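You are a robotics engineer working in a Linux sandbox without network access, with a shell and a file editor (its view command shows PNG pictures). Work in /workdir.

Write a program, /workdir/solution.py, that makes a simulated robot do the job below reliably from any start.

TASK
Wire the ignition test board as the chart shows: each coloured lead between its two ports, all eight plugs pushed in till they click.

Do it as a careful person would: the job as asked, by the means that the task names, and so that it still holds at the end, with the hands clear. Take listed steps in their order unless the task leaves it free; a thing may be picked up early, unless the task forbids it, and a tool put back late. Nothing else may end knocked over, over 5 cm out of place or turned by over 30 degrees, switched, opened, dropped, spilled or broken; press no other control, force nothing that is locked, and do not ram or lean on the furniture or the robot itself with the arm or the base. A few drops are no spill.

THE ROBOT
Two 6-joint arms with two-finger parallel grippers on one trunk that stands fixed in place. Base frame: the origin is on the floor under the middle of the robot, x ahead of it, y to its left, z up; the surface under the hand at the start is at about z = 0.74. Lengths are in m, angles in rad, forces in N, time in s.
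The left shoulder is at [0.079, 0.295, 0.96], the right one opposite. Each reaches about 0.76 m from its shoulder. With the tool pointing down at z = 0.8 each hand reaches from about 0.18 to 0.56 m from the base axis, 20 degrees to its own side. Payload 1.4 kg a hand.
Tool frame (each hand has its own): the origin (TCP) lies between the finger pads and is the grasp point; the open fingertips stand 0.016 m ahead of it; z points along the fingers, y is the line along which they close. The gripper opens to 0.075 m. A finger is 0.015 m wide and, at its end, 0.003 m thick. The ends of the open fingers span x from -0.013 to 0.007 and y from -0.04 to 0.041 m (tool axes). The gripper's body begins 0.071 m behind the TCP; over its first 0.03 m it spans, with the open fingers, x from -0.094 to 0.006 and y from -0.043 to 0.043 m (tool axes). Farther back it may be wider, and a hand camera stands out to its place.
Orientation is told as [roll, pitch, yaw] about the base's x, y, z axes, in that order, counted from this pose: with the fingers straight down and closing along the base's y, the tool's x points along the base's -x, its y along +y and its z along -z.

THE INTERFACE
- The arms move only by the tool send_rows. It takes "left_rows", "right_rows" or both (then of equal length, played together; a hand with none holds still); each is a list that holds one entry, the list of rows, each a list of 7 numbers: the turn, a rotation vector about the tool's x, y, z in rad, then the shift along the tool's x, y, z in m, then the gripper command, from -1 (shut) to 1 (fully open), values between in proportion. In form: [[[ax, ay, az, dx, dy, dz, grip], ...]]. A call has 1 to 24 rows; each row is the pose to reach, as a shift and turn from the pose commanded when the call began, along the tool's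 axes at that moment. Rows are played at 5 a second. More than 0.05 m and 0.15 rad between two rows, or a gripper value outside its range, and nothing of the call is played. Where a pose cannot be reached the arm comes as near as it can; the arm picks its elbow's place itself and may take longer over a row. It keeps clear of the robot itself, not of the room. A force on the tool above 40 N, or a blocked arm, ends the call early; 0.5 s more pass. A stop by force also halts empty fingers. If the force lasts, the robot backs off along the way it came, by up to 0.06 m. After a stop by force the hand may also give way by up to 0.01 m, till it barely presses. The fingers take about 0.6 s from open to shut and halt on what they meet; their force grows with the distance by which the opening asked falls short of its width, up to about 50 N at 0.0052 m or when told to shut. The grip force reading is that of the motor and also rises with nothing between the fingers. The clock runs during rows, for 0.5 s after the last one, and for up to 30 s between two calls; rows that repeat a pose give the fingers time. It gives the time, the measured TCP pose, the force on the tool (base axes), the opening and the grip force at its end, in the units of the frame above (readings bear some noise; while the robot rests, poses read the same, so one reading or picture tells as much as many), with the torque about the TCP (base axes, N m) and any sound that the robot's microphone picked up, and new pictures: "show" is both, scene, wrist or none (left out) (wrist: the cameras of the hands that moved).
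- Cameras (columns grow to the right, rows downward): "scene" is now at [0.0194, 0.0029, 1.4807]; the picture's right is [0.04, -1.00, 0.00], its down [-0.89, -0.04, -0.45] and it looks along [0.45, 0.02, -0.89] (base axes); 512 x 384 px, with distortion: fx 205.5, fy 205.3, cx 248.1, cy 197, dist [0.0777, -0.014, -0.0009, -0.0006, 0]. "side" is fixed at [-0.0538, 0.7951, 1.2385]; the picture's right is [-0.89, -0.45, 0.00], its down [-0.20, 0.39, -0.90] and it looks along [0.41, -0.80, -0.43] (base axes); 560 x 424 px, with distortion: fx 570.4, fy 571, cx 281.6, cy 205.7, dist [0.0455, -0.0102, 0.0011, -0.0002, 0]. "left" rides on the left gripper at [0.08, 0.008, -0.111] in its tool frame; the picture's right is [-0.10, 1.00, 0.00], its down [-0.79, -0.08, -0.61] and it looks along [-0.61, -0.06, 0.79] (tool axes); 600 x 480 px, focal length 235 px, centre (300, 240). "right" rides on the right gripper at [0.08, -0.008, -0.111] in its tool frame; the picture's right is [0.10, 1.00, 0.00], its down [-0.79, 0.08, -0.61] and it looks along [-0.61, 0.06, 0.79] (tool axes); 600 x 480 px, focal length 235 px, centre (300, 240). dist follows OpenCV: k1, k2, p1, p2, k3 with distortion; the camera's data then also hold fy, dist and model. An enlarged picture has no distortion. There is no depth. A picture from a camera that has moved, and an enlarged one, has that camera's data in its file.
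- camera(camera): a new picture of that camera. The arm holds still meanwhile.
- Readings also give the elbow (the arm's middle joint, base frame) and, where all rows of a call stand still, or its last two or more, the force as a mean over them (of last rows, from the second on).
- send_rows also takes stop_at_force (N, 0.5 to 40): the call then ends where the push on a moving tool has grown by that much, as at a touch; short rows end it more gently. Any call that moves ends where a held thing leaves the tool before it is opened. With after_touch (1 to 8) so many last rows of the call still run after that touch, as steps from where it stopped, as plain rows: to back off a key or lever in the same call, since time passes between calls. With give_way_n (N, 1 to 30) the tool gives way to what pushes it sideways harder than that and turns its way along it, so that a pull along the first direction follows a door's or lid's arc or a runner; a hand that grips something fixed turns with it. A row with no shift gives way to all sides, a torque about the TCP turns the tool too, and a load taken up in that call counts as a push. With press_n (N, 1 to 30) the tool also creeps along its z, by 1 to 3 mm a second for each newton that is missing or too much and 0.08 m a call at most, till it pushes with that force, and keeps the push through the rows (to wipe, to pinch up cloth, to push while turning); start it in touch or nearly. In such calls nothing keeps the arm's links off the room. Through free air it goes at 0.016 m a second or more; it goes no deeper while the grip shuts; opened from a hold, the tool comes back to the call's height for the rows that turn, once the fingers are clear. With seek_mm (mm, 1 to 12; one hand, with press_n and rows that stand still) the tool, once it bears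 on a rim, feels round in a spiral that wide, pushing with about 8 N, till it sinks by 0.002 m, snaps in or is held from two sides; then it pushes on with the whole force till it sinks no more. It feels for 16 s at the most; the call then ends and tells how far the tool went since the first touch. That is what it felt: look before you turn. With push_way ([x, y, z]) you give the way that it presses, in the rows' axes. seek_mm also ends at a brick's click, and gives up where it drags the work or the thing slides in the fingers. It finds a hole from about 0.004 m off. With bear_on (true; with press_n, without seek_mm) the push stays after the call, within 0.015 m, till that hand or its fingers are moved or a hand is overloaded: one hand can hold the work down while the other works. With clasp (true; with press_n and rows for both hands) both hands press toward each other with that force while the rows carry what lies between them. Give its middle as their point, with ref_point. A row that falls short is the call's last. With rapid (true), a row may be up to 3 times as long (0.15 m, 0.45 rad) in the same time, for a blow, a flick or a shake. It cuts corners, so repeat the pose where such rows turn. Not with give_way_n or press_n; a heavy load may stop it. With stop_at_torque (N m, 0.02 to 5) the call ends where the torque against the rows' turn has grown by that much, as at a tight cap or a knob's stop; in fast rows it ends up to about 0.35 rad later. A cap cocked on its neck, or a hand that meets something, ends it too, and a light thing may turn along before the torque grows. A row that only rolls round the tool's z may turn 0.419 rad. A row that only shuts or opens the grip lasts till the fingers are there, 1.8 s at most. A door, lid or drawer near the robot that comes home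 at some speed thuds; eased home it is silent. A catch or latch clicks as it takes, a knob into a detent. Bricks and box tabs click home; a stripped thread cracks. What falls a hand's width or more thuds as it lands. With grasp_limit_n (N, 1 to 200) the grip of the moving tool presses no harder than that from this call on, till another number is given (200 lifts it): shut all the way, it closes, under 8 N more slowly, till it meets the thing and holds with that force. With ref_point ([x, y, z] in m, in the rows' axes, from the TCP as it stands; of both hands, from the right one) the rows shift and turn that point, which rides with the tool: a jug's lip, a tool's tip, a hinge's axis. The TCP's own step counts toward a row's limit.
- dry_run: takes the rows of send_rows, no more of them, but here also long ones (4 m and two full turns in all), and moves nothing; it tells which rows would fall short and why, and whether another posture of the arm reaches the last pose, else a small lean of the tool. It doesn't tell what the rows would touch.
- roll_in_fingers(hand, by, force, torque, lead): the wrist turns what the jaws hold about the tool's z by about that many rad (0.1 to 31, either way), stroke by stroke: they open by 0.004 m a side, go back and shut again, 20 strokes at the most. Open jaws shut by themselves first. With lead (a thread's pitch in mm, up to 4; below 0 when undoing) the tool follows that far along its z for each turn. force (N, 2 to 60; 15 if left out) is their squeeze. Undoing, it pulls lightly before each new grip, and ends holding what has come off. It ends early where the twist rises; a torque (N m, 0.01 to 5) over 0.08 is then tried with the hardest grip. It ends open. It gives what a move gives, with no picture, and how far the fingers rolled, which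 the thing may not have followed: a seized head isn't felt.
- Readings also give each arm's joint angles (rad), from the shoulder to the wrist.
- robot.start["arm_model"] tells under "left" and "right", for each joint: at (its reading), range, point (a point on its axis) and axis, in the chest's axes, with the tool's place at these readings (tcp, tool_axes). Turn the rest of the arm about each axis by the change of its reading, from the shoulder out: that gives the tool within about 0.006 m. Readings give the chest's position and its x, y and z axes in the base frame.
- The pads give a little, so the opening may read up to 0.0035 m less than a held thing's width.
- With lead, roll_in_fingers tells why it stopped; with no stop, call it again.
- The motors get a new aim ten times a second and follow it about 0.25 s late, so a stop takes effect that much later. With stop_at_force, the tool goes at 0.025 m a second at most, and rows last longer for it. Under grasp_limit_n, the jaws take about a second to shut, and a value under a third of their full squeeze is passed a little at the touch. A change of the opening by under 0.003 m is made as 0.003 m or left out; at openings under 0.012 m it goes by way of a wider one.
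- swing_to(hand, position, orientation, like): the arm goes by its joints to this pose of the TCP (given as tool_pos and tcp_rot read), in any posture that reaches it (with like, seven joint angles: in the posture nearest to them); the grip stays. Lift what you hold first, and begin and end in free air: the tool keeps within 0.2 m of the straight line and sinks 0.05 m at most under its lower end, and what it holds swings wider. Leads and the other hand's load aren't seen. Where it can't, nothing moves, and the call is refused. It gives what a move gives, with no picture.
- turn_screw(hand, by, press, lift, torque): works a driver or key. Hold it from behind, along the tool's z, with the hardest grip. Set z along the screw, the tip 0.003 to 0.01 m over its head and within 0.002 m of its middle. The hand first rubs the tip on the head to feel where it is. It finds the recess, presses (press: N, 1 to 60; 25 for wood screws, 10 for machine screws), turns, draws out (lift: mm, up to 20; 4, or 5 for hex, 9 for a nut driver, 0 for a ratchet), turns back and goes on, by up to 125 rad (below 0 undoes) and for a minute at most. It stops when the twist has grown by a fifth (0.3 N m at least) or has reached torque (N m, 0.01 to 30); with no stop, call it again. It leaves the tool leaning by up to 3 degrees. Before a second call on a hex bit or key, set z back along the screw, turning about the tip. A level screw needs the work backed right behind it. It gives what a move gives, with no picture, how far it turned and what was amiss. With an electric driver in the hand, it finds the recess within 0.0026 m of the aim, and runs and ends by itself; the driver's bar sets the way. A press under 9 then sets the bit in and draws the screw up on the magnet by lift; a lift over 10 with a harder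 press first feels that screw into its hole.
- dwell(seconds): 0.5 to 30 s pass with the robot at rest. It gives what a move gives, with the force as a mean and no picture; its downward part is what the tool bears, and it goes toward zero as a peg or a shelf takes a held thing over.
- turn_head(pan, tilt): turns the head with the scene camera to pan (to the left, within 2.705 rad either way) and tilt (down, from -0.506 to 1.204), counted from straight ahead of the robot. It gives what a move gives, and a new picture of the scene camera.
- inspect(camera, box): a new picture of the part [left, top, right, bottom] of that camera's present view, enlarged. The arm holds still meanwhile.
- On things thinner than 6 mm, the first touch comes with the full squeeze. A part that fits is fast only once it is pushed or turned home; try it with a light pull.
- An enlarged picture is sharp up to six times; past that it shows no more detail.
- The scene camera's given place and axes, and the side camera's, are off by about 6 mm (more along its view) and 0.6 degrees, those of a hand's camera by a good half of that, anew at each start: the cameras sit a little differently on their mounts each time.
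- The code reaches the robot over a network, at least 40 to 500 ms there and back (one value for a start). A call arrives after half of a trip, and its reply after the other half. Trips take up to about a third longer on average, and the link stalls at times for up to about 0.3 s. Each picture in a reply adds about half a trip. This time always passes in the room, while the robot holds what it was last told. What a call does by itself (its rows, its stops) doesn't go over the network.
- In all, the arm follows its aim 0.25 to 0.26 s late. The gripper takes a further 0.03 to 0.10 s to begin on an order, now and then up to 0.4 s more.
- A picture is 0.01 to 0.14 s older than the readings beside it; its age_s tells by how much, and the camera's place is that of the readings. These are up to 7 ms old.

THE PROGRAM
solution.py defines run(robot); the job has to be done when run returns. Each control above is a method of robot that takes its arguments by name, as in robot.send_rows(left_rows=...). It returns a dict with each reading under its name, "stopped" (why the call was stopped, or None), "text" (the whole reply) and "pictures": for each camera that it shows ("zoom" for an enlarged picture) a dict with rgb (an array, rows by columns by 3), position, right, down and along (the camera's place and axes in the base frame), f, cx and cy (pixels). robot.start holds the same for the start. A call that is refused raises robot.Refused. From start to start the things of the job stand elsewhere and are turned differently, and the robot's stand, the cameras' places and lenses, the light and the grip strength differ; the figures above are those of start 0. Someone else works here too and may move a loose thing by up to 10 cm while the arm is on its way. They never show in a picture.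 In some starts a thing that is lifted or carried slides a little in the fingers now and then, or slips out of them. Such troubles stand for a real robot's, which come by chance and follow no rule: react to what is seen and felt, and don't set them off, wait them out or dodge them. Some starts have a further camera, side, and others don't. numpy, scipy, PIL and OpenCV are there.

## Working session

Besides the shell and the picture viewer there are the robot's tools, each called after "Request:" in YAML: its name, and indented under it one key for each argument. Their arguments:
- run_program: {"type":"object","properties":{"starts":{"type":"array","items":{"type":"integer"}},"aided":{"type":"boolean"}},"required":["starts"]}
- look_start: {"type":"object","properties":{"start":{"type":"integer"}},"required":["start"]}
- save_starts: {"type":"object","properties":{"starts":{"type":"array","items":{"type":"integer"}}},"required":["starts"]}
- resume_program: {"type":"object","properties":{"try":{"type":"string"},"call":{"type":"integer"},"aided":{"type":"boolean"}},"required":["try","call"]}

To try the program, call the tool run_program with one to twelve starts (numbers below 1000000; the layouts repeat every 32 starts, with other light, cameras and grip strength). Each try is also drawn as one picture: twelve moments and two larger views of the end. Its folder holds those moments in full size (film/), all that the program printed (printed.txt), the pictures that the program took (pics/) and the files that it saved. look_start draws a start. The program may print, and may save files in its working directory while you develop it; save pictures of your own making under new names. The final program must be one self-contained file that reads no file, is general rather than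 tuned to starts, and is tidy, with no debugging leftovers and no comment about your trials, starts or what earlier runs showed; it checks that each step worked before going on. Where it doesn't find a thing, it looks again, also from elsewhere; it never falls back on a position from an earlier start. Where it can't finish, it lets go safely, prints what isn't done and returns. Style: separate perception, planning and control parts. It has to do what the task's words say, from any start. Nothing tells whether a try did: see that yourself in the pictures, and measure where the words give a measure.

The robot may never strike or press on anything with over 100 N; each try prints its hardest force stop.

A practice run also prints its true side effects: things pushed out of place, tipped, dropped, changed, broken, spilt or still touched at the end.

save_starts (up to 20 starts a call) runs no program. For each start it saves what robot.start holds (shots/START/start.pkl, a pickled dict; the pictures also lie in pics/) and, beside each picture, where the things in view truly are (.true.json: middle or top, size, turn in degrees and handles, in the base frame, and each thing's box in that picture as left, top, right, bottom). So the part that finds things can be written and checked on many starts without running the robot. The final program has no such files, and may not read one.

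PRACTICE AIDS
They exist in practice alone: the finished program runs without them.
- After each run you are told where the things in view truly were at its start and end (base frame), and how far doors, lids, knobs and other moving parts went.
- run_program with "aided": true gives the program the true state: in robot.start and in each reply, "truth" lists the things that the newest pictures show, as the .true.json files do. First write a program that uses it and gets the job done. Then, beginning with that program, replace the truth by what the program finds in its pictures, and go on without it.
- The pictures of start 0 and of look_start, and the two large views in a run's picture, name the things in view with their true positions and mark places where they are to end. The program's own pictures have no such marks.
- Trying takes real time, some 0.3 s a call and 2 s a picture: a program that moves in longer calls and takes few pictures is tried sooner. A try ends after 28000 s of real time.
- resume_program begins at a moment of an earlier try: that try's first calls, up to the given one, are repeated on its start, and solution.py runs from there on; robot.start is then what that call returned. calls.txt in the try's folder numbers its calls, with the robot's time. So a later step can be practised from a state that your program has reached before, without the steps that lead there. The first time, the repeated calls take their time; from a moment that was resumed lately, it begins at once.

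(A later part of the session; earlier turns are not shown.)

View /workdir/pics/ov0.png

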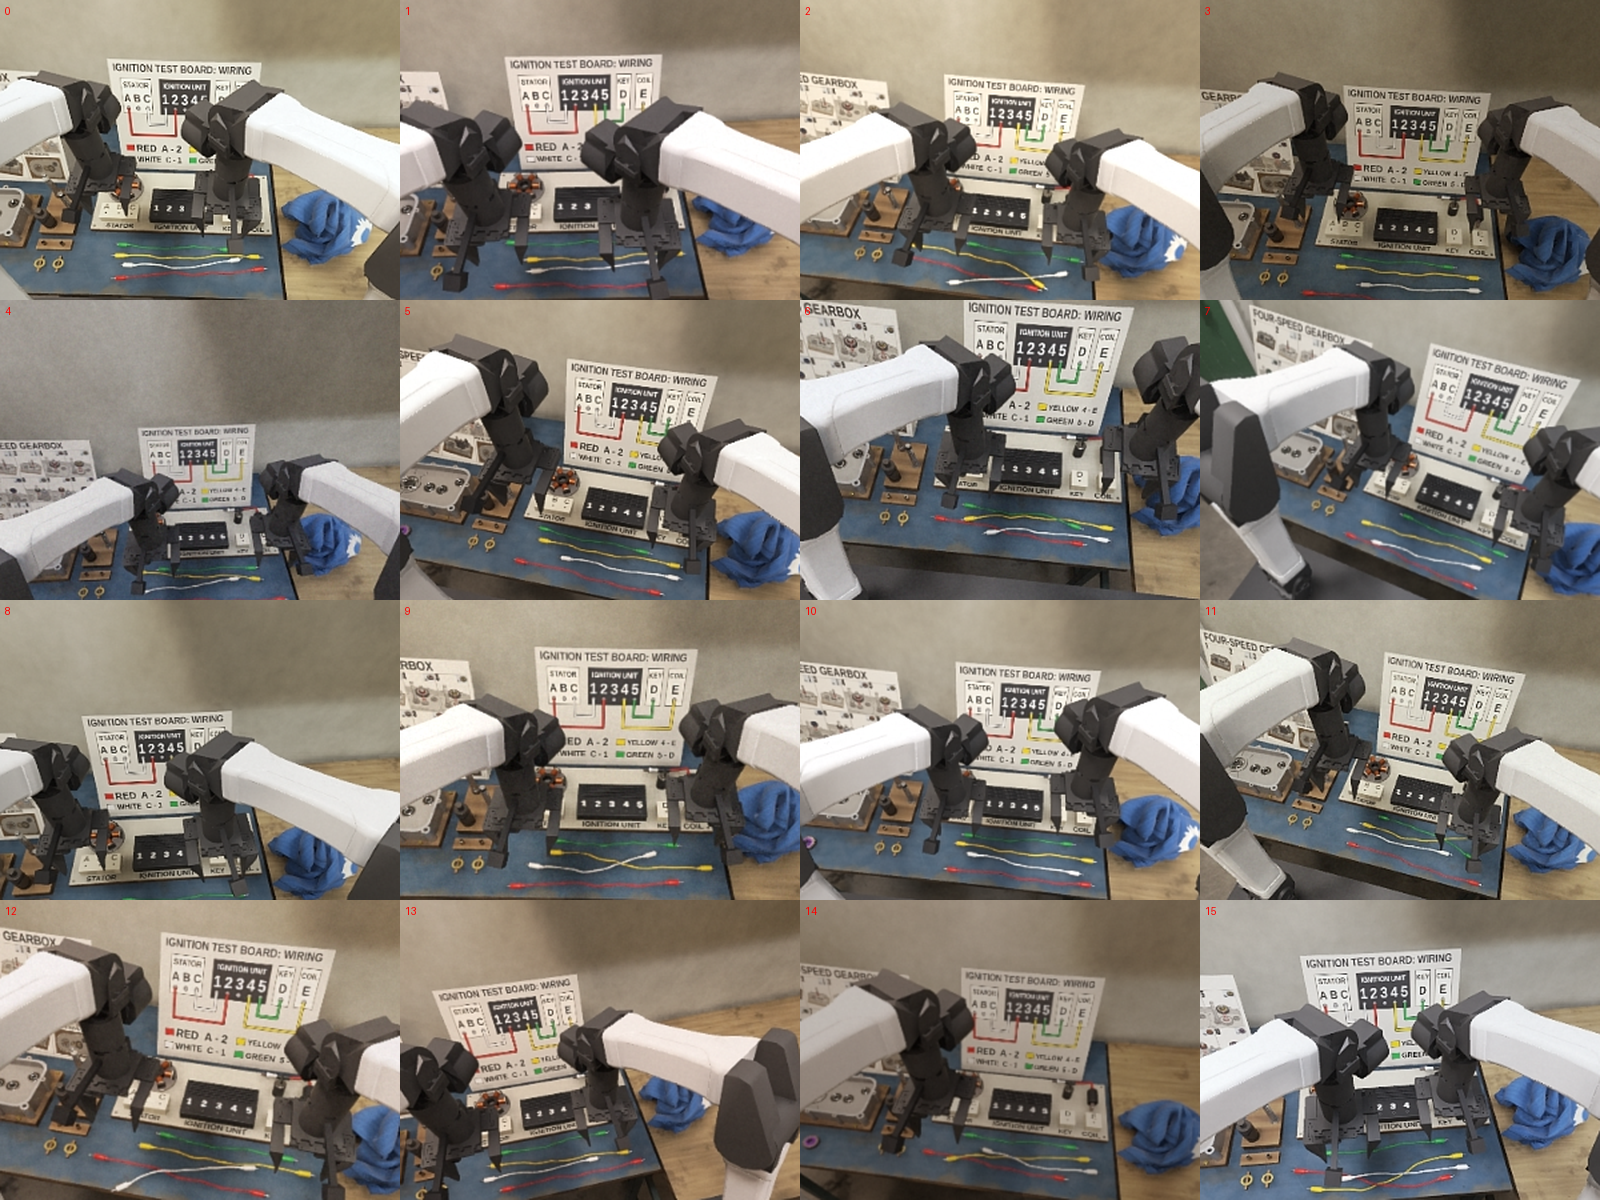

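View /workdir/pics/ov1.png

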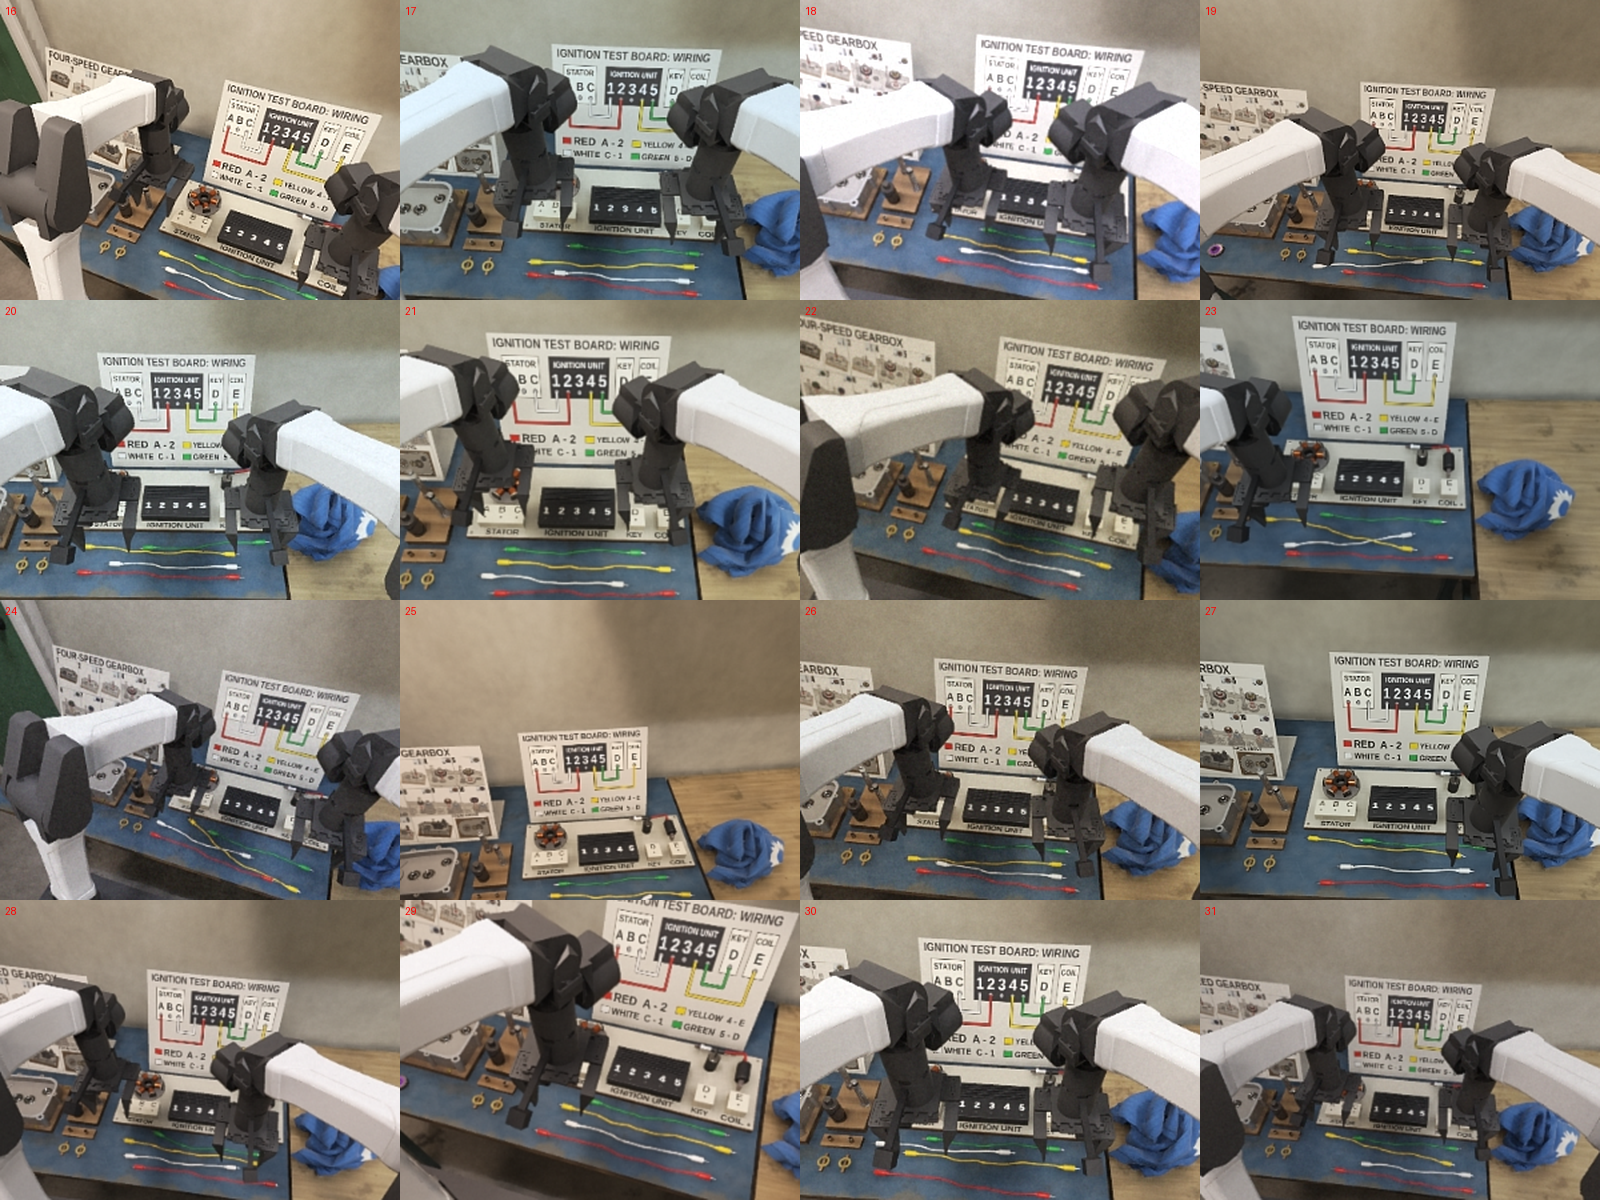

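```bash
cd /workdir; python3 -c "
import json,pickle,os
import numpy as np
for s in range(32):
    th={}
    best=None
    for c in ['scene','left','right','side']:
        p=f'shots/{s}/pics/000_{c}.true.json'
        if os.path.exists(p):
            t=json.load(open(p))['things']
            if best is None or len(t)>len(best): best=t
    d=pickle.load(open(f'shots/{s}/start.pkl','rb'))
    out=[]
    for t in best:
        if 'plug' in t['name']: out.append('%s(%.3f,%.3f,%.3f)'%(t['name'][0],*t['centre']))
    oth=[ '%s(%.2f,%.2f)'%(t['name'][:7],*t['centre'][:2]) for t in best if t['name']=='countershaft' or t['name']=='thrust washer']
    print(s,' '.join(out),' '.join(oth),'side' in d['pictures'])
    #print('    ',d['left_tool_pos'],d['right_tool_pos'],d['chest position'],d['head pan, tilt'],d['pictures']['scene']['position'],d['pictures']['scene']['f'])
"; python3 -c "
import json,pickle,os
names=set()
for s in range(32):
    d=pickle.load(open(f'/workdir/shots/{s}/start.pkl','rb'))
    print(s,d['left_tool_pos'],d['right_tool_pos'],d['chest position'],d['head pan, tilt'],d['pictures']['scene']['position'],d['pictures']['scene']['f'],d['pictures']['left']['f'],d['pictures']['right']['f'],d['arm_model']['left']['point'][0])
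    for c in ['scene','left','right','side']:
        p=f'/workdir/shots/{s}/pics/000_{c}.true.json'
        if os.path.exists(p):
            names|={t['name'] for t in json.load(open(p))['things']}
print(names)
"
```

```text
0 r(0.245,0.229,0.746) r(0.285,-0.167,0.746) w(0.285,0.215,0.746) w(0.311,-0.100,0.746) y(0.312,0.241,0.746) y(0.321,-0.156,0.746) g(0.347,0.239,0.746) g(0.341,-0.079,0.746) counter(0.45,0.40) thrust (0.28,0.40) True
1 r(0.334,0.241,0.746) r(0.330,-0.157,0.746) w(0.374,0.157,0.746) w(0.393,-0.161,0.746) y(0.407,0.169,0.746) y(0.416,-0.229,0.746) g(0.461,0.229,0.746) g(0.453,-0.089,0.746) thrust (0.38,0.35) thrust (0.38,0.40) True
2 r(0.390,0.329,0.746) r(0.336,-0.065,0.746) w(0.324,0.167,0.746) w(0.392,-0.143,0.746) y(0.427,0.302,0.746) y(0.347,-0.082,0.746) g(0.453,0.138,0.746) g(0.439,-0.180,0.746) thrust (0.38,0.40) thrust (0.38,0.45) True
3 r(0.244,0.276,0.746) r(0.237,-0.122,0.746) w(0.279,0.123,0.746) w(0.289,-0.195,0.746) y(0.329,0.202,0.746) y(0.327,-0.196,0.746) g(0.366,0.194,0.746) g(0.354,-0.124,0.746) counter(0.45,0.34) thrust (0.28,0.35) True
4 r(0.335,0.122,0.746) r(0.329,-0.276,0.746) w(0.371,0.174,0.746) w(0.405,-0.142,0.746) y(0.445,0.183,0.746) y(0.401,-0.213,0.746) g(0.452,0.111,0.746) g(0.442,-0.207,0.746) thrust (0.38,0.30) thrust (0.38,0.35) counter(0.55,0.29) True
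5 r(0.300,0.303,0.746) r(0.288,-0.095,0.746) w(0.335,0.180,0.746) w(0.341,-0.138,0.746) y(0.377,0.259,0.746) y(0.378,-0.139,0.746) g(0.416,0.269,0.746) g(0.401,-0.048,0.746) thrust (0.33,0.40) counter(0.50,0.40) True
6 r(0.343,0.206,0.746) r(0.306,-0.191,0.746) w(0.314,0.059,0.746) w(0.324,-0.256,0.746) y(0.348,0.125,0.746) y(0.360,-0.270,0.746) g(0.392,0.132,0.746) g(0.355,-0.182,0.746) thrust (0.33,0.30) counter(0.50,0.29) True
7 r(0.278,0.304,0.746) r(0.274,-0.094,0.746) w(0.288,0.219,0.746) w(0.335,-0.095,0.746) y(0.337,0.279,0.746) y(0.369,-0.117,0.746) g(0.411,0.169,0.746) g(0.405,-0.149,0.746) thrust (0.33,0.40) counter(0.50,0.40) True
8 r(0.272,0.285,0.746) r(0.226,-0.108,0.746) w(0.220,0.223,0.746) w(0.240,-0.091,0.746) y(0.291,0.241,0.746) y(0.274,-0.156,0.746) g(0.338,0.181,0.746) g(0.331,-0.137,0.746) counter(0.45,0.40) thrust (0.28,0.40) True
9 r(0.326,0.204,0.746) r(0.345,-0.194,0.746) w(0.383,0.166,0.746) w(0.423,-0.143,0.746) y(0.421,0.116,0.746) y(0.386,-0.279,0.746) g(0.456,0.116,0.746) g(0.449,-0.202,0.746) thrust (0.38,0.30) thrust (0.38,0.35) True
10 r(0.284,0.180,0.746) r(0.283,-0.218,0.746) w(0.339,0.129,0.746) w(0.313,-0.188,0.746) y(0.370,0.168,0.746) y(0.358,-0.229,0.746) g(0.402,0.149,0.746) g(0.406,-0.169,0.746) thrust (0.33,0.35) counter(0.50,0.34) thrust (0.33,0.40) True
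11 r(0.296,0.241,0.746) r(0.274,-0.157,0.746) w(0.343,0.261,0.746) w(0.344,-0.057,0.746) y(0.375,0.217,0.746) y(0.427,-0.172,0.746) g(0.416,0.176,0.746) g(0.351,-0.134,0.746) thrust (0.33,0.40) counter(0.50,0.40) True
12 r(0.374,0.331,0.746) r(0.353,-0.067,0.746) w(0.306,0.253,0.746) w(0.415,-0.040,0.746) y(0.424,0.231,0.746) y(0.423,-0.167,0.746) g(0.464,0.191,0.746) g(0.455,-0.126,0.746) thrust (0.38,0.40) thrust (0.38,0.45) counter(0.55,0.40) True
13 r(0.341,0.184,0.746) r(0.338,-0.214,0.746) w(0.383,0.231,0.746) w(0.376,-0.087,0.746) y(0.424,0.212,0.746) y(0.375,-0.183,0.746) g(0.460,0.184,0.746) g(0.459,-0.134,0.746) thrust (0.38,0.35) thrust (0.38,0.40) True
14 r(0.385,0.274,0.746) r(0.354,-0.123,0.746) w(0.414,0.103,0.746) w(0.387,-0.213,0.746) y(0.370,0.201,0.746) y(0.424,-0.192,0.746) g(0.458,0.164,0.746) g(0.458,-0.154,0.746) thrust (0.38,0.35) thrust (0.38,0.40) True
15 r(0.346,0.227,0.746) r(0.295,-0.160,0.746) w(0.314,0.109,0.746) w(0.319,-0.209,0.746) y(0.293,0.183,0.746) y(0.354,-0.202,0.746) g(0.390,0.156,0.746) g(0.402,-0.162,0.746) thrust (0.33,0.30) thrust (0.33,0.35) counter(0.50,0.29) True
16 r(0.297,0.235,0.746) r(0.315,-0.163,0.746) w(0.336,0.252,0.746) w(0.336,-0.066,0.746) y(0.375,0.291,0.746) y(0.373,-0.107,0.746) g(0.405,0.190,0.746) g(0.410,-0.128,0.746) counter(0.50,0.40) thrust (0.33,0.40) True
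17 r(0.317,0.192,0.746) r(0.293,-0.206,0.746) w(0.325,0.127,0.746) w(0.324,-0.191,0.746) y(0.351,0.192,0.746) y(0.363,-0.206,0.746) g(0.403,0.097,0.746) g(0.400,-0.221,0.746) thrust (0.33,0.30) counter(0.50,0.29) True
18 r(0.304,0.223,0.746) r(0.303,-0.175,0.746) w(0.341,0.169,0.746) w(0.340,-0.149,0.746) y(0.373,0.253,0.746) y(0.369,-0.145,0.746) g(0.411,0.124,0.746) g(0.418,-0.194,0.746) thrust (0.33,0.35) counter(0.50,0.34) thrust (0.33,0.40) True
19 r(0.340,0.203,0.746) r(0.340,-0.195,0.746) w(0.349,0.297,0.746) w(0.398,-0.018,0.746) y(0.412,0.204,0.746) y(0.414,-0.194,0.746) g(0.447,0.152,0.746) g(0.449,-0.166,0.746) thrust (0.38,0.35) thrust (0.38,0.40) True
20 r(0.363,0.300,0.746) r(0.354,-0.098,0.746) w(0.388,0.224,0.746) w(0.383,-0.094,0.746) y(0.439,0.306,0.746) y(0.420,-0.091,0.746) g(0.436,0.143,0.746) g(0.459,-0.174,0.746) thrust (0.38,0.40) thrust (0.38,0.45) True
21 r(0.251,0.237,0.746) r(0.260,-0.161,0.746) w(0.292,0.273,0.746) w(0.278,-0.044,0.746) y(0.328,0.242,0.746) y(0.318,-0.156,0.746) g(0.362,0.230,0.746) g(0.360,-0.088,0.746) counter(0.45,0.40) thrust (0.28,0.40) True
22 r(0.299,0.289,0.746) r(0.298,-0.109,0.746) w(0.336,0.205,0.746) w(0.335,-0.113,0.746) y(0.381,0.213,0.746) y(0.377,-0.185,0.746) g(0.410,0.179,0.746) g(0.409,-0.139,0.746) thrust (0.33,0.35) counter(0.50,0.34) thrust (0.33,0.40) True
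23 r(0.333,0.300,0.746) r(0.345,-0.098,0.746) w(0.357,0.310,0.746) w(0.406,-0.003,0.746) y(0.430,0.384,0.746) y(0.363,-0.007,0.746) g(0.454,0.234,0.746) g(0.449,-0.084,0.746) thrust (0.38,0.45) thrust (0.38,0.50) True
24 r(0.373,0.291,0.746) r(0.344,-0.106,0.746) w(0.422,0.290,0.746) w(0.397,-0.026,0.746) y(0.467,0.192,0.746) y(0.336,-0.180,0.746) g(0.444,0.111,0.746) g(0.415,-0.206,0.746) thrust (0.38,0.35) thrust (0.38,0.40) counter(0.55,0.34) True
25 r(0.387,0.181,0.746) r(0.339,-0.207,0.746) w(0.306,0.112,0.746) w(0.400,-0.190,0.746) y(0.427,0.091,0.746) y(0.396,-0.305,0.746) g(0.464,0.069,0.746) g(0.459,-0.249,0.746) thrust (0.38,0.30) thrust (0.38,0.25) True
26 r(0.358,0.248,0.746) r(0.346,-0.150,0.746) w(0.385,0.201,0.746) w(0.379,-0.117,0.746) y(0.391,0.281,0.746) y(0.415,-0.117,0.746) g(0.459,0.190,0.746) g(0.457,-0.128,0.746) thrust (0.38,0.40) counter(0.55,0.40) thrust (0.38,0.45) True
27 r(0.334,0.206,0.746) r(0.346,-0.192,0.746) w(0.380,0.162,0.746) w(0.384,-0.156,0.746) y(0.462,0.260,0.746) y(0.427,-0.137,0.746) g(0.461,0.114,0.746) g(0.454,-0.204,0.746) thrust (0.38,0.40) True
28 r(0.302,0.223,0.746) r(0.305,-0.175,0.746) w(0.333,0.257,0.746) w(0.340,-0.061,0.746) y(0.384,0.274,0.746) y(0.364,-0.124,0.746) g(0.423,0.189,0.746) g(0.393,-0.124,0.746) thrust (0.33,0.40) counter(0.50,0.40) True
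29 r(0.345,0.272,0.746) r(0.348,-0.126,0.746) w(0.387,0.214,0.746) w(0.385,-0.104,0.746) y(0.429,0.240,0.746) y(0.425,-0.158,0.746) g(0.463,0.180,0.746) g(0.466,-0.138,0.746) thrust (0.38,0.40) thrust (0.38,0.45) True
30 r(0.364,0.318,0.746) r(0.336,-0.079,0.746) w(0.441,0.336,0.746) w(0.441,0.018,0.746) y(0.420,0.259,0.746) y(0.411,-0.139,0.746) g(0.464,0.215,0.746) g(0.460,-0.103,0.746) thrust (0.38,0.40) thrust (0.38,0.45) True
31 r(0.291,0.228,0.746) r(0.274,-0.169,0.746) w(0.320,0.153,0.746) w(0.322,-0.165,0.746) y(0.408,0.286,0.746) y(0.352,-0.108,0.746) g(0.406,0.194,0.746) g(0.406,-0.124,0.746) thrust (0.33,0.40) counter(0.50,0.40) True
0 [0.333, 0.2122, 0.9568] [0.2712, -0.0404, 0.9893] [-0.0002, 0.0001, 0.96] [0.044, 1.103] [0.0194 0.0029 1.4807] 205.5 234.9 234.9 [0.06, 0.3, -0.0409]
1 [0.2874, 0.1699, 0.9847] [0.2623, -0.0739, 0.9981] [-0.0, -0.0002, 0.9599] [-0.026, 1.025] [ 0.0252 -0.0018  1.4861] 229.1 234.9 234.9 [0.06, 0.3, -0.0409]
2 [0.2955, 0.156, 0.9885] [0.3169, -0.1042, 0.9571] [-0.0001, -0.0001, 0.96] [0.133, 1.011] [0.0254 0.0095 1.4871] 211.3 234.9 234.9 [0.06, 0.3, -0.0409]
3 [0.3474, 0.1969, 0.9794] [0.3602, -0.1675, 0.9566] [0.0001, 0.0001, 0.9601] [0.084, 1.04] [0.0238 0.0059 1.485 ] 205.7 234.9 234.9 [0.06, 0.3, -0.0409]
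4 [0.3217, 0.0918, 0.9572] [0.3391, -0.2044, 0.957] [-0.0, -0.0001, 0.9598] [-0.047, 0.932] [ 0.0311 -0.0037  1.4929] 187.9 234.9 234.9 [0.06, 0.3, -0.0409]
5 [0.3171, 0.2318, 1.0228] [0.322, -0.0897, 0.9571] [-0.0, 0.0, 0.96] [0.202, 1.073] [0.0203 0.0137 1.4827] 211.2 234.9 234.9 [0.06, 0.3, -0.0409]
6 [0.3175, 0.0975, 0.9576] [0.3299, -0.2173, 0.9834] [0.0, -0.0002, 0.9602] [0.105, 1.19] [0.0125 0.0062 1.4753] 216.5 234.9 234.9 [0.06, 0.3, -0.0409]
7 [0.3255, 0.2261, 0.9789] [0.3175, -0.1085, 0.957] [0.0002, -0.0001, 0.9599] [0.41, 1.126] [0.0125 0.0255 1.4793] 194.5 234.9 234.9 [0.06, 0.3, -0.0409]
8 [0.3293, 0.2178, 0.9566] [0.2718, -0.0472, 0.9902] [0.0002, 0.0, 0.9601] [-0.072, 0.979] [ 0.0281 -0.0054  1.4894] 215.6 234.9 234.9 [0.06, 0.3, -0.0409]
9 [0.3125, 0.1239, 0.9574] [0.342, -0.191, 0.9575] [0.0, -0.0, 0.9601] [0.028, 1.031] [0.0247 0.0019 1.4856] 239.1 234.9 234.9 [0.06, 0.3, -0.0409]
10 [0.3019, 0.14, 0.9575] [0.3116, -0.12, 0.9909] [-0.0, -0.0, 0.9601] [0.11, 1.096] [0.0197 0.0072 1.4812] 198.9 234.9 234.9 [0.06, 0.3, -0.0409]
11 [0.317, 0.2347, 1.001] [0.2662, -0.059, 0.9574] [-0.0, -0.0, 0.9601] [0.271, 1.119] [0.016  0.0173 1.4797] 194.0 234.9 234.9 [0.06, 0.3, -0.0409]
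12 [0.3304, 0.2202, 0.9913] [0.317, -0.1088, 0.9567] [0.0, -0.0, 0.96] [0.199, 1.023] [0.0239 0.0142 1.4863] 261.9 234.9 234.9 [0.06, 0.3, -0.0409]
13 [0.2873, 0.1696, 0.9911] [0.3184, -0.0986, 0.9573] [-0.0001, 0.0, 0.96] [-0.232, 1.047] [ 0.0217 -0.016   1.4845] 200.1 234.9 234.9 [0.06, 0.3, -0.0409]
14 [0.2886, 0.1683, 1.0268] [0.2654, -0.4557, 0.9994] [-0.0, 0.0001, 0.9599] [0.14, 1.026] [0.0243 0.0099 1.486 ] 211.9 234.9 234.9 [0.06, 0.3, -0.0409]
15 [0.2663, 0.066, 0.9809] [0.3072, -0.1329, 0.9569] [0.0001, 0.0001, 0.9599] [-0.087, 1.072] [ 0.0215 -0.0059  1.4828] 227.8 234.9 234.9 [0.06, 0.3, -0.0409]
16 [0.3757, 0.2924, 0.957] [0.3178, -0.0992, 0.957] [-0.0001, 0.0, 0.9599] [0.4, 1.0] [0.0211 0.0283 1.4878] 225.0 234.9 234.9 [0.06, 0.3, -0.0409]
17 [0.31, 0.127, 0.9997] [0.3065, -0.1401, 0.9866] [0.0001, 0.0002, 0.9601] [0.065, 1.065] [0.0222 0.0044 1.4833] 241.5 234.9 234.9 [0.06, 0.3, -0.0409]
18 [0.3066, 0.1304, 0.9571] [0.263, -0.071, 0.9979] [-0.0, -0.0, 0.96] [0.187, 1.091] [0.0193 0.0124 1.4816] 228.2 234.9 234.9 [0.06, 0.3, -0.0409]
19 [0.2993, 0.1416, 0.9963] [0.31, -0.1218, 0.9572] [-0.0001, 0.0, 0.96] [0.115, 1.021] [0.0249 0.0082 1.4863] 202.4 234.9 234.9 [0.06, 0.3, -0.0409]
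20 [0.2944, 0.1572, 1.0136] [0.3195, -0.105, 0.9573] [-0.0, -0.0, 0.96] [0.021, 1.016] [2.5800e-02 1.4000e-03 1.4867e+00] 235.2 234.9 234.9 [0.06, 0.3, -0.0409]
21 [0.3464, 0.1881, 0.9571] [0.3222, -0.0871, 0.9569] [0.0001, -0.0001, 0.9598] [0.023, 1.096] [0.02   0.0015 1.4811] 246.6 234.9 234.9 [0.06, 0.3, -0.0409]
22 [0.3072, 0.1305, 0.9575] [0.3091, -0.1255, 1.0045] [-0.0001, 0.0, 0.96] [0.251, 1.094] [0.0182 0.0165 1.4813] 224.3 234.9 234.9 [0.06, 0.3, -0.0409]
23 [0.3094, 0.2437, 0.9565] [0.2964, -0.4077, 0.9562] [-0.0, 0.0001, 0.96] [0.065, 1.093] [0.0201 0.0043 1.4814] 236.3 234.9 234.9 [0.06, 0.3, -0.0409]
24 [0.3513, 0.1839, 0.9573] [0.3045, -0.1362, 1.0032] [0.0001, -0.0002, 0.9602] [0.333, 1.079] [0.0176 0.0221 1.4824] 194.0 234.9 234.9 [0.06, 0.3, -0.0409]
25 [0.2886, 0.4226, 0.9948] [0.2279, -0.499, 1.009] [-0.0, -0.0001, 0.9599] [-0.087, 0.883] [ 0.0338 -0.0069  1.4967] 211.5 234.9 234.9 [0.06, 0.3, -0.0409]
26 [0.3489, 0.1894, 0.9572] [0.3237, -0.0841, 0.9571] [0.0001, 0.0001, 0.9601] [0.103, 1.016] [0.0254 0.0074 1.4868] 229.7 234.9 234.9 [0.06, 0.3, -0.0409]
27 [0.3193, 0.5333, 0.9574] [0.3013, -0.135, 0.9586] [0.0002, 0.0001, 0.96] [0.056, 1.019] [0.0254 0.004  1.4865] 236.6 234.9 234.9 [0.06, 0.3, -0.0409]
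28 [0.3513, 0.2538, 0.9559] [0.2694, -0.0497, 0.9568] [-0.0001, -0.0001, 0.96] [0.141, 1.061] [0.0219 0.0096 1.4835] 200.2 234.9 234.9 [0.06, 0.3, -0.0409]
29 [0.2827, 0.1789, 1.0064] [0.2806, -0.4311, 0.9549] [0.0002, 0.0, 0.9598] [0.309, 1.094] [0.017  0.0201 1.4813] 260.4 234.9 234.9 [0.06, 0.3, -0.0409]
30 [0.2986, 0.1521, 0.9979] [0.3249, -0.082, 0.957] [-0.0, -0.0001, 0.9598] [0.082, 1.012] [0.0258 0.006  1.487 ] 254.6 234.9 234.9 [0.06, 0.3, -0.0409]
31 [0.3384, 0.2115, 0.9568] [0.3195, -0.1025, 0.9569] [0.0, -0.0001, 0.9601] [0.126, 1.066] [0.0216 0.0085 1.4832] 196.1 234.9 234.9 [0.06, 0.3, -0.0409]
{'yellow bullet plug', 'green bullet plug', 'white bullet plug', 'blue work t-shirt', 'red lead', 'countershaft', 'thrust washer', 'shift drum', 'yellow lead', 'green lead', 'purple marked gear', 'white lead', 'case dowel', 'red bullet plug'}
```

Request:
look_start:
  start: 2

```text
t: 0.0
left_tool_pos: [0.2955, 0.156, 0.9885]
left_tcp_rot: [-0.007, 0.0, 0.0]
left_ft_force: [-0.5, 0.4, 0.3]
left_wrist_torque: [-0.02, 0.01, -0.02]
left_grip_width: 0.075
left_grip_force: 0.1
left_joint angles: [0.473, 0.157, 0.0, 1.621, 1.358, 1.564, 0.473]
left_elbow: [0.1151, 0.2721, 1.221]
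right_tool_pos: [0.3169, -0.1042, 0.9571]
right_tcp_rot: [0.01, 0.0, 0.002]
right_ft_force: [-0.3, -0.4, 0.2]
right_wrist_torque: [-0.01, 0.03, -0.02]
right_grip_width: 0.075
right_grip_force: 0.1
right_joint angles: [0.572, 0.33, 0.0, 1.529, 1.276, 1.562, 0.572]
right_elbow: [0.149, -0.2429, 1.21]
chest position: [-0.0001, -0.0001, 0.96]
chest axes: [[1.0, 0.0, 0.0], [0.0, 1.0, 0.0], [0.0, 0.0, 1.0]]
head pan, tilt: [0.133, 1.011]
pictures: runs/003_start2/pics/000_scene.png, runs/003_start2/pics/000_right.png, runs/003_start2/pics/000_left.png, runs/003_start2/pics/000_side.png
```

View /workdir/runs/003_start2/pics/000_right.png

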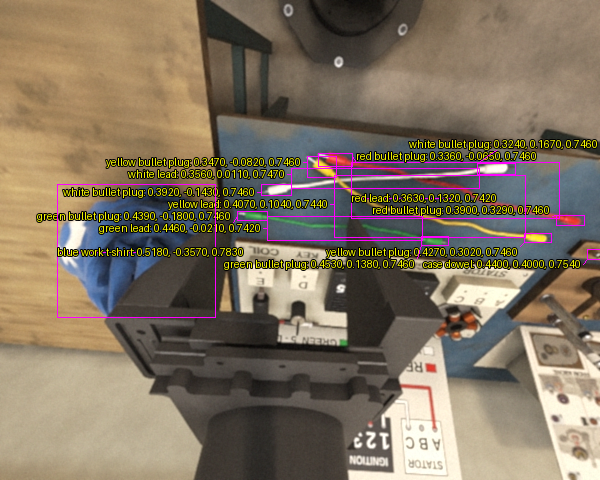

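```bash
mkdir -p /workdir/dev && cd /workdir && cat > solution.py <<'EOF'
import numpy as np, pickle
from scipy.spatial.transform import Rotation as Rot
R0=np.diag([-1.,1.,-1.])
def run(robot):
    print([a for a in dir(robot) if not a.startswith('_')])
    s=robot.start
    print(s.keys())
    log=[]
    def keep(tag,r):
        log.append((tag,r)); print('==',tag); print(r['text']); print([k for k in r.keys()])
    keep('swingL',robot.swing_to(hand='left',position=[0.30,0.42,1.0],orientation=[0,0,0]))
    keep('swingR',robot.swing_to(hand='right',position=[0.30,-0.40,1.0],orientation=[0,0,0]))
    keep('head',robot.turn_head(pan=0.08,tilt=1.1))
    keep('z1',robot.inspect(camera='scene',box=[170,140,330,260]))
    keep('z2',robot.inspect(camera='scene',box=[170,150,255,214]))
    keep('z3',robot.inspect(camera='scene',box=[240,150,325,214]))
    keep('z4',robot.inspect(camera='scene',box=[170,50,330,170]))
    keep('swingL',robot.swing_to(hand='left',position=[0.46,0.12,0.88],orientation=[0,0,0]))
    keep('cam',robot.camera(camera='left'))
    keep('z5',robot.inspect(camera='left',box=[150,40,450,280]))
    keep('dry',robot.dry_run(left_rows=[[[0,0,0,0.02,0,0,1],[0,0,0,-0.6,0,0,1]]]))
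    keep('rows',robot.send_rows(left_rows=[[[0,0,0,0.02,0,0,1],[0,0,0,0.04,0,0,0],[0,0,0,0.06,0,0,-1]]],show='wrist'))
    keep('z6',robot.inspect(camera='left',box=[250,180,350,260]))
    keep('dwell',robot.dwell(seconds=1))
    pickle.dump(log,open('log.pkl','wb'))
EOF
```

```text
(no output)
```

Request:
run_program:
  starts: [0]
  aided: true

```text
start 0: the program ran to its end; ended at 15 s after 14 calls; force stops 0; side effects: none; picture: runs/004_start0/film.png
truly, at the start (base frame, m): red lead middle [0.265, 0.031, 0.742]; red bullet plug middle [0.245, 0.229, 0.746], turned 7.0 degrees; red bullet plug middle [0.285, -0.167, 0.746], turned -174.0 degrees; white lead middle [0.289, 0.057, 0.743]; white bullet plug middle [0.285, 0.215, 0.746], turned 178.0 degrees; white bullet plug middle [0.311, -0.1, 0.746], turned 13.0 degrees; yellow lead middle [0.316, 0.042, 0.742]; yellow bullet plug middle [0.312, 0.241, 0.746], turned 155.0 degrees; yellow bullet plug middle [0.321, -0.156, 0.746], turned 179.0 degrees; green lead middle [0.344, 0.08, 0.742]; green bullet plug middle [0.347, 0.239, 0.746], turned 0.0 degrees; green bullet plug middle [0.341, -0.079, 0.746], turned 13.0 degrees; countershaft middle [0.45, 0.395, 0.795], turned 90.0 degrees; case dowel middle [0.34, 0.4, 0.754], turned 90.0 degrees; thrust washer middle [0.282, 0.4, 0.748], turned 90.0 degrees; shift drum middle [0.4, 0.445, 0.791], turned 90.0 degrees
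truly, at the end (base frame, m): red lead middle [0.265, 0.031, 0.742]; red bullet plug middle [0.245, 0.229, 0.746], turned 7.0 degrees; red bullet plug middle [0.285, -0.167, 0.746], turned -174.0 degrees; white lead middle [0.289, 0.057, 0.743]; white bullet plug middle [0.285, 0.215, 0.746], turned 178.0 degrees; white bullet plug middle [0.311, -0.1, 0.746], turned 13.0 degrees; yellow lead middle [0.316, 0.042, 0.742]; yellow bullet plug middle [0.312, 0.241, 0.746], turned 155.0 degrees; yellow bullet plug middle [0.321, -0.156, 0.746], turned 179.0 degrees; green lead middle [0.344, 0.08, 0.742]; green bullet plug middle [0.347, 0.239, 0.746], turned 0.0 degrees; green bullet plug middle [0.341, -0.079, 0.746], turned 13.0 degrees; blue work t-shirt middle [0.418, -0.357, 0.783], its own corners (two of the hem, then the upper outer ends) [[0.535, -0.391, 0.742], [0.465, -0.25, 0.742], [0.414, -0.279, 0.749], [0.443, -0.399, 0.741]], the middle of its top edge [0.351, -0.253, 0.745], 12% lying open; countershaft middle [0.45, 0.395, 0.795], turned 90.0 degrees; case dowel middle [0.34, 0.4, 0.754], turned 90.0 degrees; wiring chart middle [0.729, 0.065, 0.873], turned -90.0 degrees
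.03, -0.01]
left_grip_width: 0.0
left_grip_force: 39.1
left_joint angles: [0.431, 0.648, 0.0, 1.368, 1.131, 1.569, 0.431]
left_elbow: [0.2229, 0.225, 1.1702]
right_tool_pos: [0.3026, -0.4035, 0.9994]
right_tcp_rot: [-0.021, -0.003, -0.002]
right_ft_force: [1.0, -0.4, 0.0]
right_wrist_torque: [-0.02, -0.04, 0.03]
right_grip_width: 0.075
right_grip_force: 0.0
right_joint angles: [-0.337, 0.117, 0.0, 1.625, 1.391, 1.59, -0.335]
right_elbow: [0.108, -0.3169, 1.2221]
left joints allow a turn about the tool's z of: [2.618, -1.571]
chest position: [-0.0002, 0.0001, 0.96]
chest axes: [[1.0, 0.0, 0.0], [0.0, 1.0, 0.0], [0.0, 0.0, 1.0]]
head pan, tilt: [0.08, 1.1]
['stopped', 'text', 't', 'left_tool_pos', 'left_tcp_rot', 'left_ft_force', 'left_wrist_torque', 'left_grip_width', 'left_grip_force', 'left_joint angles', 'left_elbow', 'right_tool_pos', 'right_tcp_rot', 'right_ft_force', 'right_wrist_torque', 'right_grip_width', 'right_grip_force', 'right_joint angles', 'right_elbow', "left joints allow a turn about the tool's z of", 'chest position', 'chest axes', 'head pan, tilt', 'truth', 'pictures']
== z6
6.00 times; it has an f, cx and cy of its own
['stopped', 'text', '6.00 times; it has an f, cx and cy of its own', 'truth', 'pictures']
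== dwell
t: 14.7
left_tool_pos: [0.4014, 0.1222, 0.8784]
left_tcp_rot: [0.003, 0.008, -0.002]
left_ft_force: [1.8, -0.9, 0.4]
left_mean force: [1.09, -0.61, 0.22]
left_wrist_torque: [0.02, 0.0, 0.0]
left_grip_width: 0.0
left_grip_force: 38.9
left_joint angles: [0.433, 0.649, 0.0, 1.368, 1.133, 1.569, 0.431]
left_elbow: [0.2229, 0.225, 1.1702]
right_tool_pos: [0.3026, -0.4034, 0.9994]
right_tcp_rot: [-0.021, -0.001, -0.002]
right_ft_force: [1.1, 0.1, 0.3]
right_mean force: [0.67, -0.11, 0.17]
right_wrist_torque: [-0.06, 0.0, -0.02]
right_grip_width: 0.075
right_grip_force: 0.1
right_joint angles: [-0.337, 0.117, 0.0, 1.625, 1.391, 1.59, -0.335]
right_elbow: [0.108, -0.3169, 1.2221]
chest position: [-0.0002, 0.0001, 0.96]
chest axes: [[1.0, 0.0, 0.0], [0.0, 1.0, 0.0], [0.0, 0.0, 1.0]]
head pan, tilt: [0.08, 1.1]
['stopped', 'text', 't', 'left_tool_pos', 'left_tcp_rot', 'left_ft_force', 'left_mean force', 'left_wrist_torque', 'left_grip_width', 'left_grip_force', 'left_joint angles', 'left_elbow', 'right_tool_pos', 'right_tcp_rot', 'right_ft_force', 'right_mean force', 'right_wrist_torque', 'right_grip_width', 'right_grip_force', 'right_joint angles', 'right_elbow', 'chest position', 'chest axes', 'head pan, tilt', 'truth', 'pictures']
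```

```bash
cd /workdir/runs/004_start0; ls . pics; cat calls.txt; grep -v -E "^(right_|chest|head|\[')" printed.txt | cut -c1-250 | head -120
```

```text
.:
calls.txt
film
film.png
log.pkl
pics
printed.txt
solution.py

pics:
000_left.json
000_left.png
000_right.json
000_right.png
000_scene.json
000_scene.png
000_side.json
000_side.png
003_scene.json
003_scene.png
004_zoom.json
004_zoom.png
005_zoom.json
005_zoom.png
006_zoom.json
006_zoom.png
007_zoom.json
007_zoom.png
009_left.json
009_left.png
010_zoom.json
010_zoom.png
013_left.json
013_left.png
014_zoom.json
014_zoom.png
1 1.4 s swing_to
2 3.2 s swing_to
3 4.6 s turn_head
4 5.2 s inspect
5 5.8 s inspect
6 6.5 s inspect
7 7.1 s inspect
8 8.9 s swing_to
9 9.2 s camera
10 9.9 s inspect
11 10.5 s dry_run
12 12.0 s send_rows
13 12.6 s inspect
14 14.7 s dwell
dict_keys(['stopped', 'text', 't', 'left_tool_pos', 'left_tcp_rot', 'left_ft_force', 'left_wrist_torque', 'left_grip_width', 'left_grip_force', 'left_joint angles', 'left_elbow', 'right_tool_pos', 'right_tcp_rot', 'right_ft_force', 'right_wrist_torqu
== swingL
t: 1.4
left_tool_pos: [0.3003, 0.4212, 0.9976]
left_tcp_rot: [0.003, 0.007, 0.002]
left_ft_force: [0.1, -0.3, -1.1]
left_wrist_torque: [0.04, 0.0, 0.03]
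left_grip_width: 0.075
left_grip_force: 0.0
left_joint angles: [-0.4, 0.147, 0.0, 1.599, 1.401, 1.576, -0.398]
left_elbow: [0.1141, 0.323, 1.2211]
== swingR
t: 3.2
left_tool_pos: [0.3005, 0.4214, 0.9975]
left_tcp_rot: [0.003, 0.007, 0.003]
left_ft_force: [-0.3, -0.5, 0.2]
left_wrist_torque: [0.04, 0.01, 0.03]
left_grip_width: 0.075
left_grip_force: 0.1
left_joint angles: [-0.401, 0.148, 0.0, 1.599, 1.4, 1.576, -0.396]
left_elbow: [0.1141, 0.323, 1.2211]
== head
t: 4.6
left_tool_pos: [0.3005, 0.4215, 0.9975]
left_tcp_rot: [0.003, 0.007, 0.003]
left_ft_force: [0.4, 0.2, -0.8]
left_wrist_torque: [0.01, 0.03, -0.01]
left_grip_width: 0.075
left_grip_force: 0.1
left_joint angles: [-0.401, 0.148, 0.0, 1.599, 1.4, 1.576, -0.396]
left_elbow: [0.1141, 0.323, 1.2211]
== z1
3.22 times; it has an f, cx and cy of its own
== z2
6.02 times; it has an f, cx and cy of its own
== z3
6.02 times; it has an f, cx and cy of its own
== z4
3.24 times; it has an f, cx and cy of its own
== swingL
t: 8.9
left_tool_pos: [0.4595, 0.1149, 0.8806]
left_tcp_rot: [-0.003, -0.009, -0.016]
left_ft_force: [-3.5, 1.8, -0.6]
left_wrist_torque: [-0.06, -0.03, -0.04]
left_grip_width: 0.075
left_grip_force: 0.1
left_joint angles: [0.396, 0.895, 0.0, 0.93, 1.306, 1.573, 0.38]
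left_elbow: [0.269, 0.213, 1.125]
== cam
taken
== z5
2.00 times; it has an f, cx and cy of its own
== dry
left hand would fall short: row 2 (row 2: joint 4 at its end (1 is at the shoulder); short by 0.568 m and 0.0 rad; no clear posture reaches the last pose from here)
== rows
t: 12.0
left_tool_pos: [0.4017, 0.1224, 0.8789]
left_tcp_rot: [0.001, 0.005, 0.0]
left_ft_force: [4.1, -2.2, -0.2]
left_wrist_torque: [0.04, 0.03, -0.01]
left_grip_width: 0.0
left_grip_force: 39.1
left_joint angles: [0.431, 0.648, 0.0, 1.368, 1.131, 1.569, 0.431]
left_elbow: [0.2229, 0.225, 1.1702]
left joints allow a turn about the tool's z of: [2.618, -1.571]
== z6
6.00 times; it has an f, cx and cy of its own
== dwell
t: 14.7
left_tool_pos: [0.4014, 0.1222, 0.8784]
left_tcp_rot: [0.003, 0.008, -0.002]
left_ft_force: [1.8, -0.9, 0.4]
left_mean force: [1.09, -0.61, 0.22]
left_wrist_torque: [0.02, 0.0, 0.0]
left_grip_width: 0.0
left_grip_force: 38.9
left_joint angles: [0.433, 0.649, 0.0, 1.368, 1.133, 1.569, 0.431]
left_elbow: [0.2229, 0.225, 1.1702]
```

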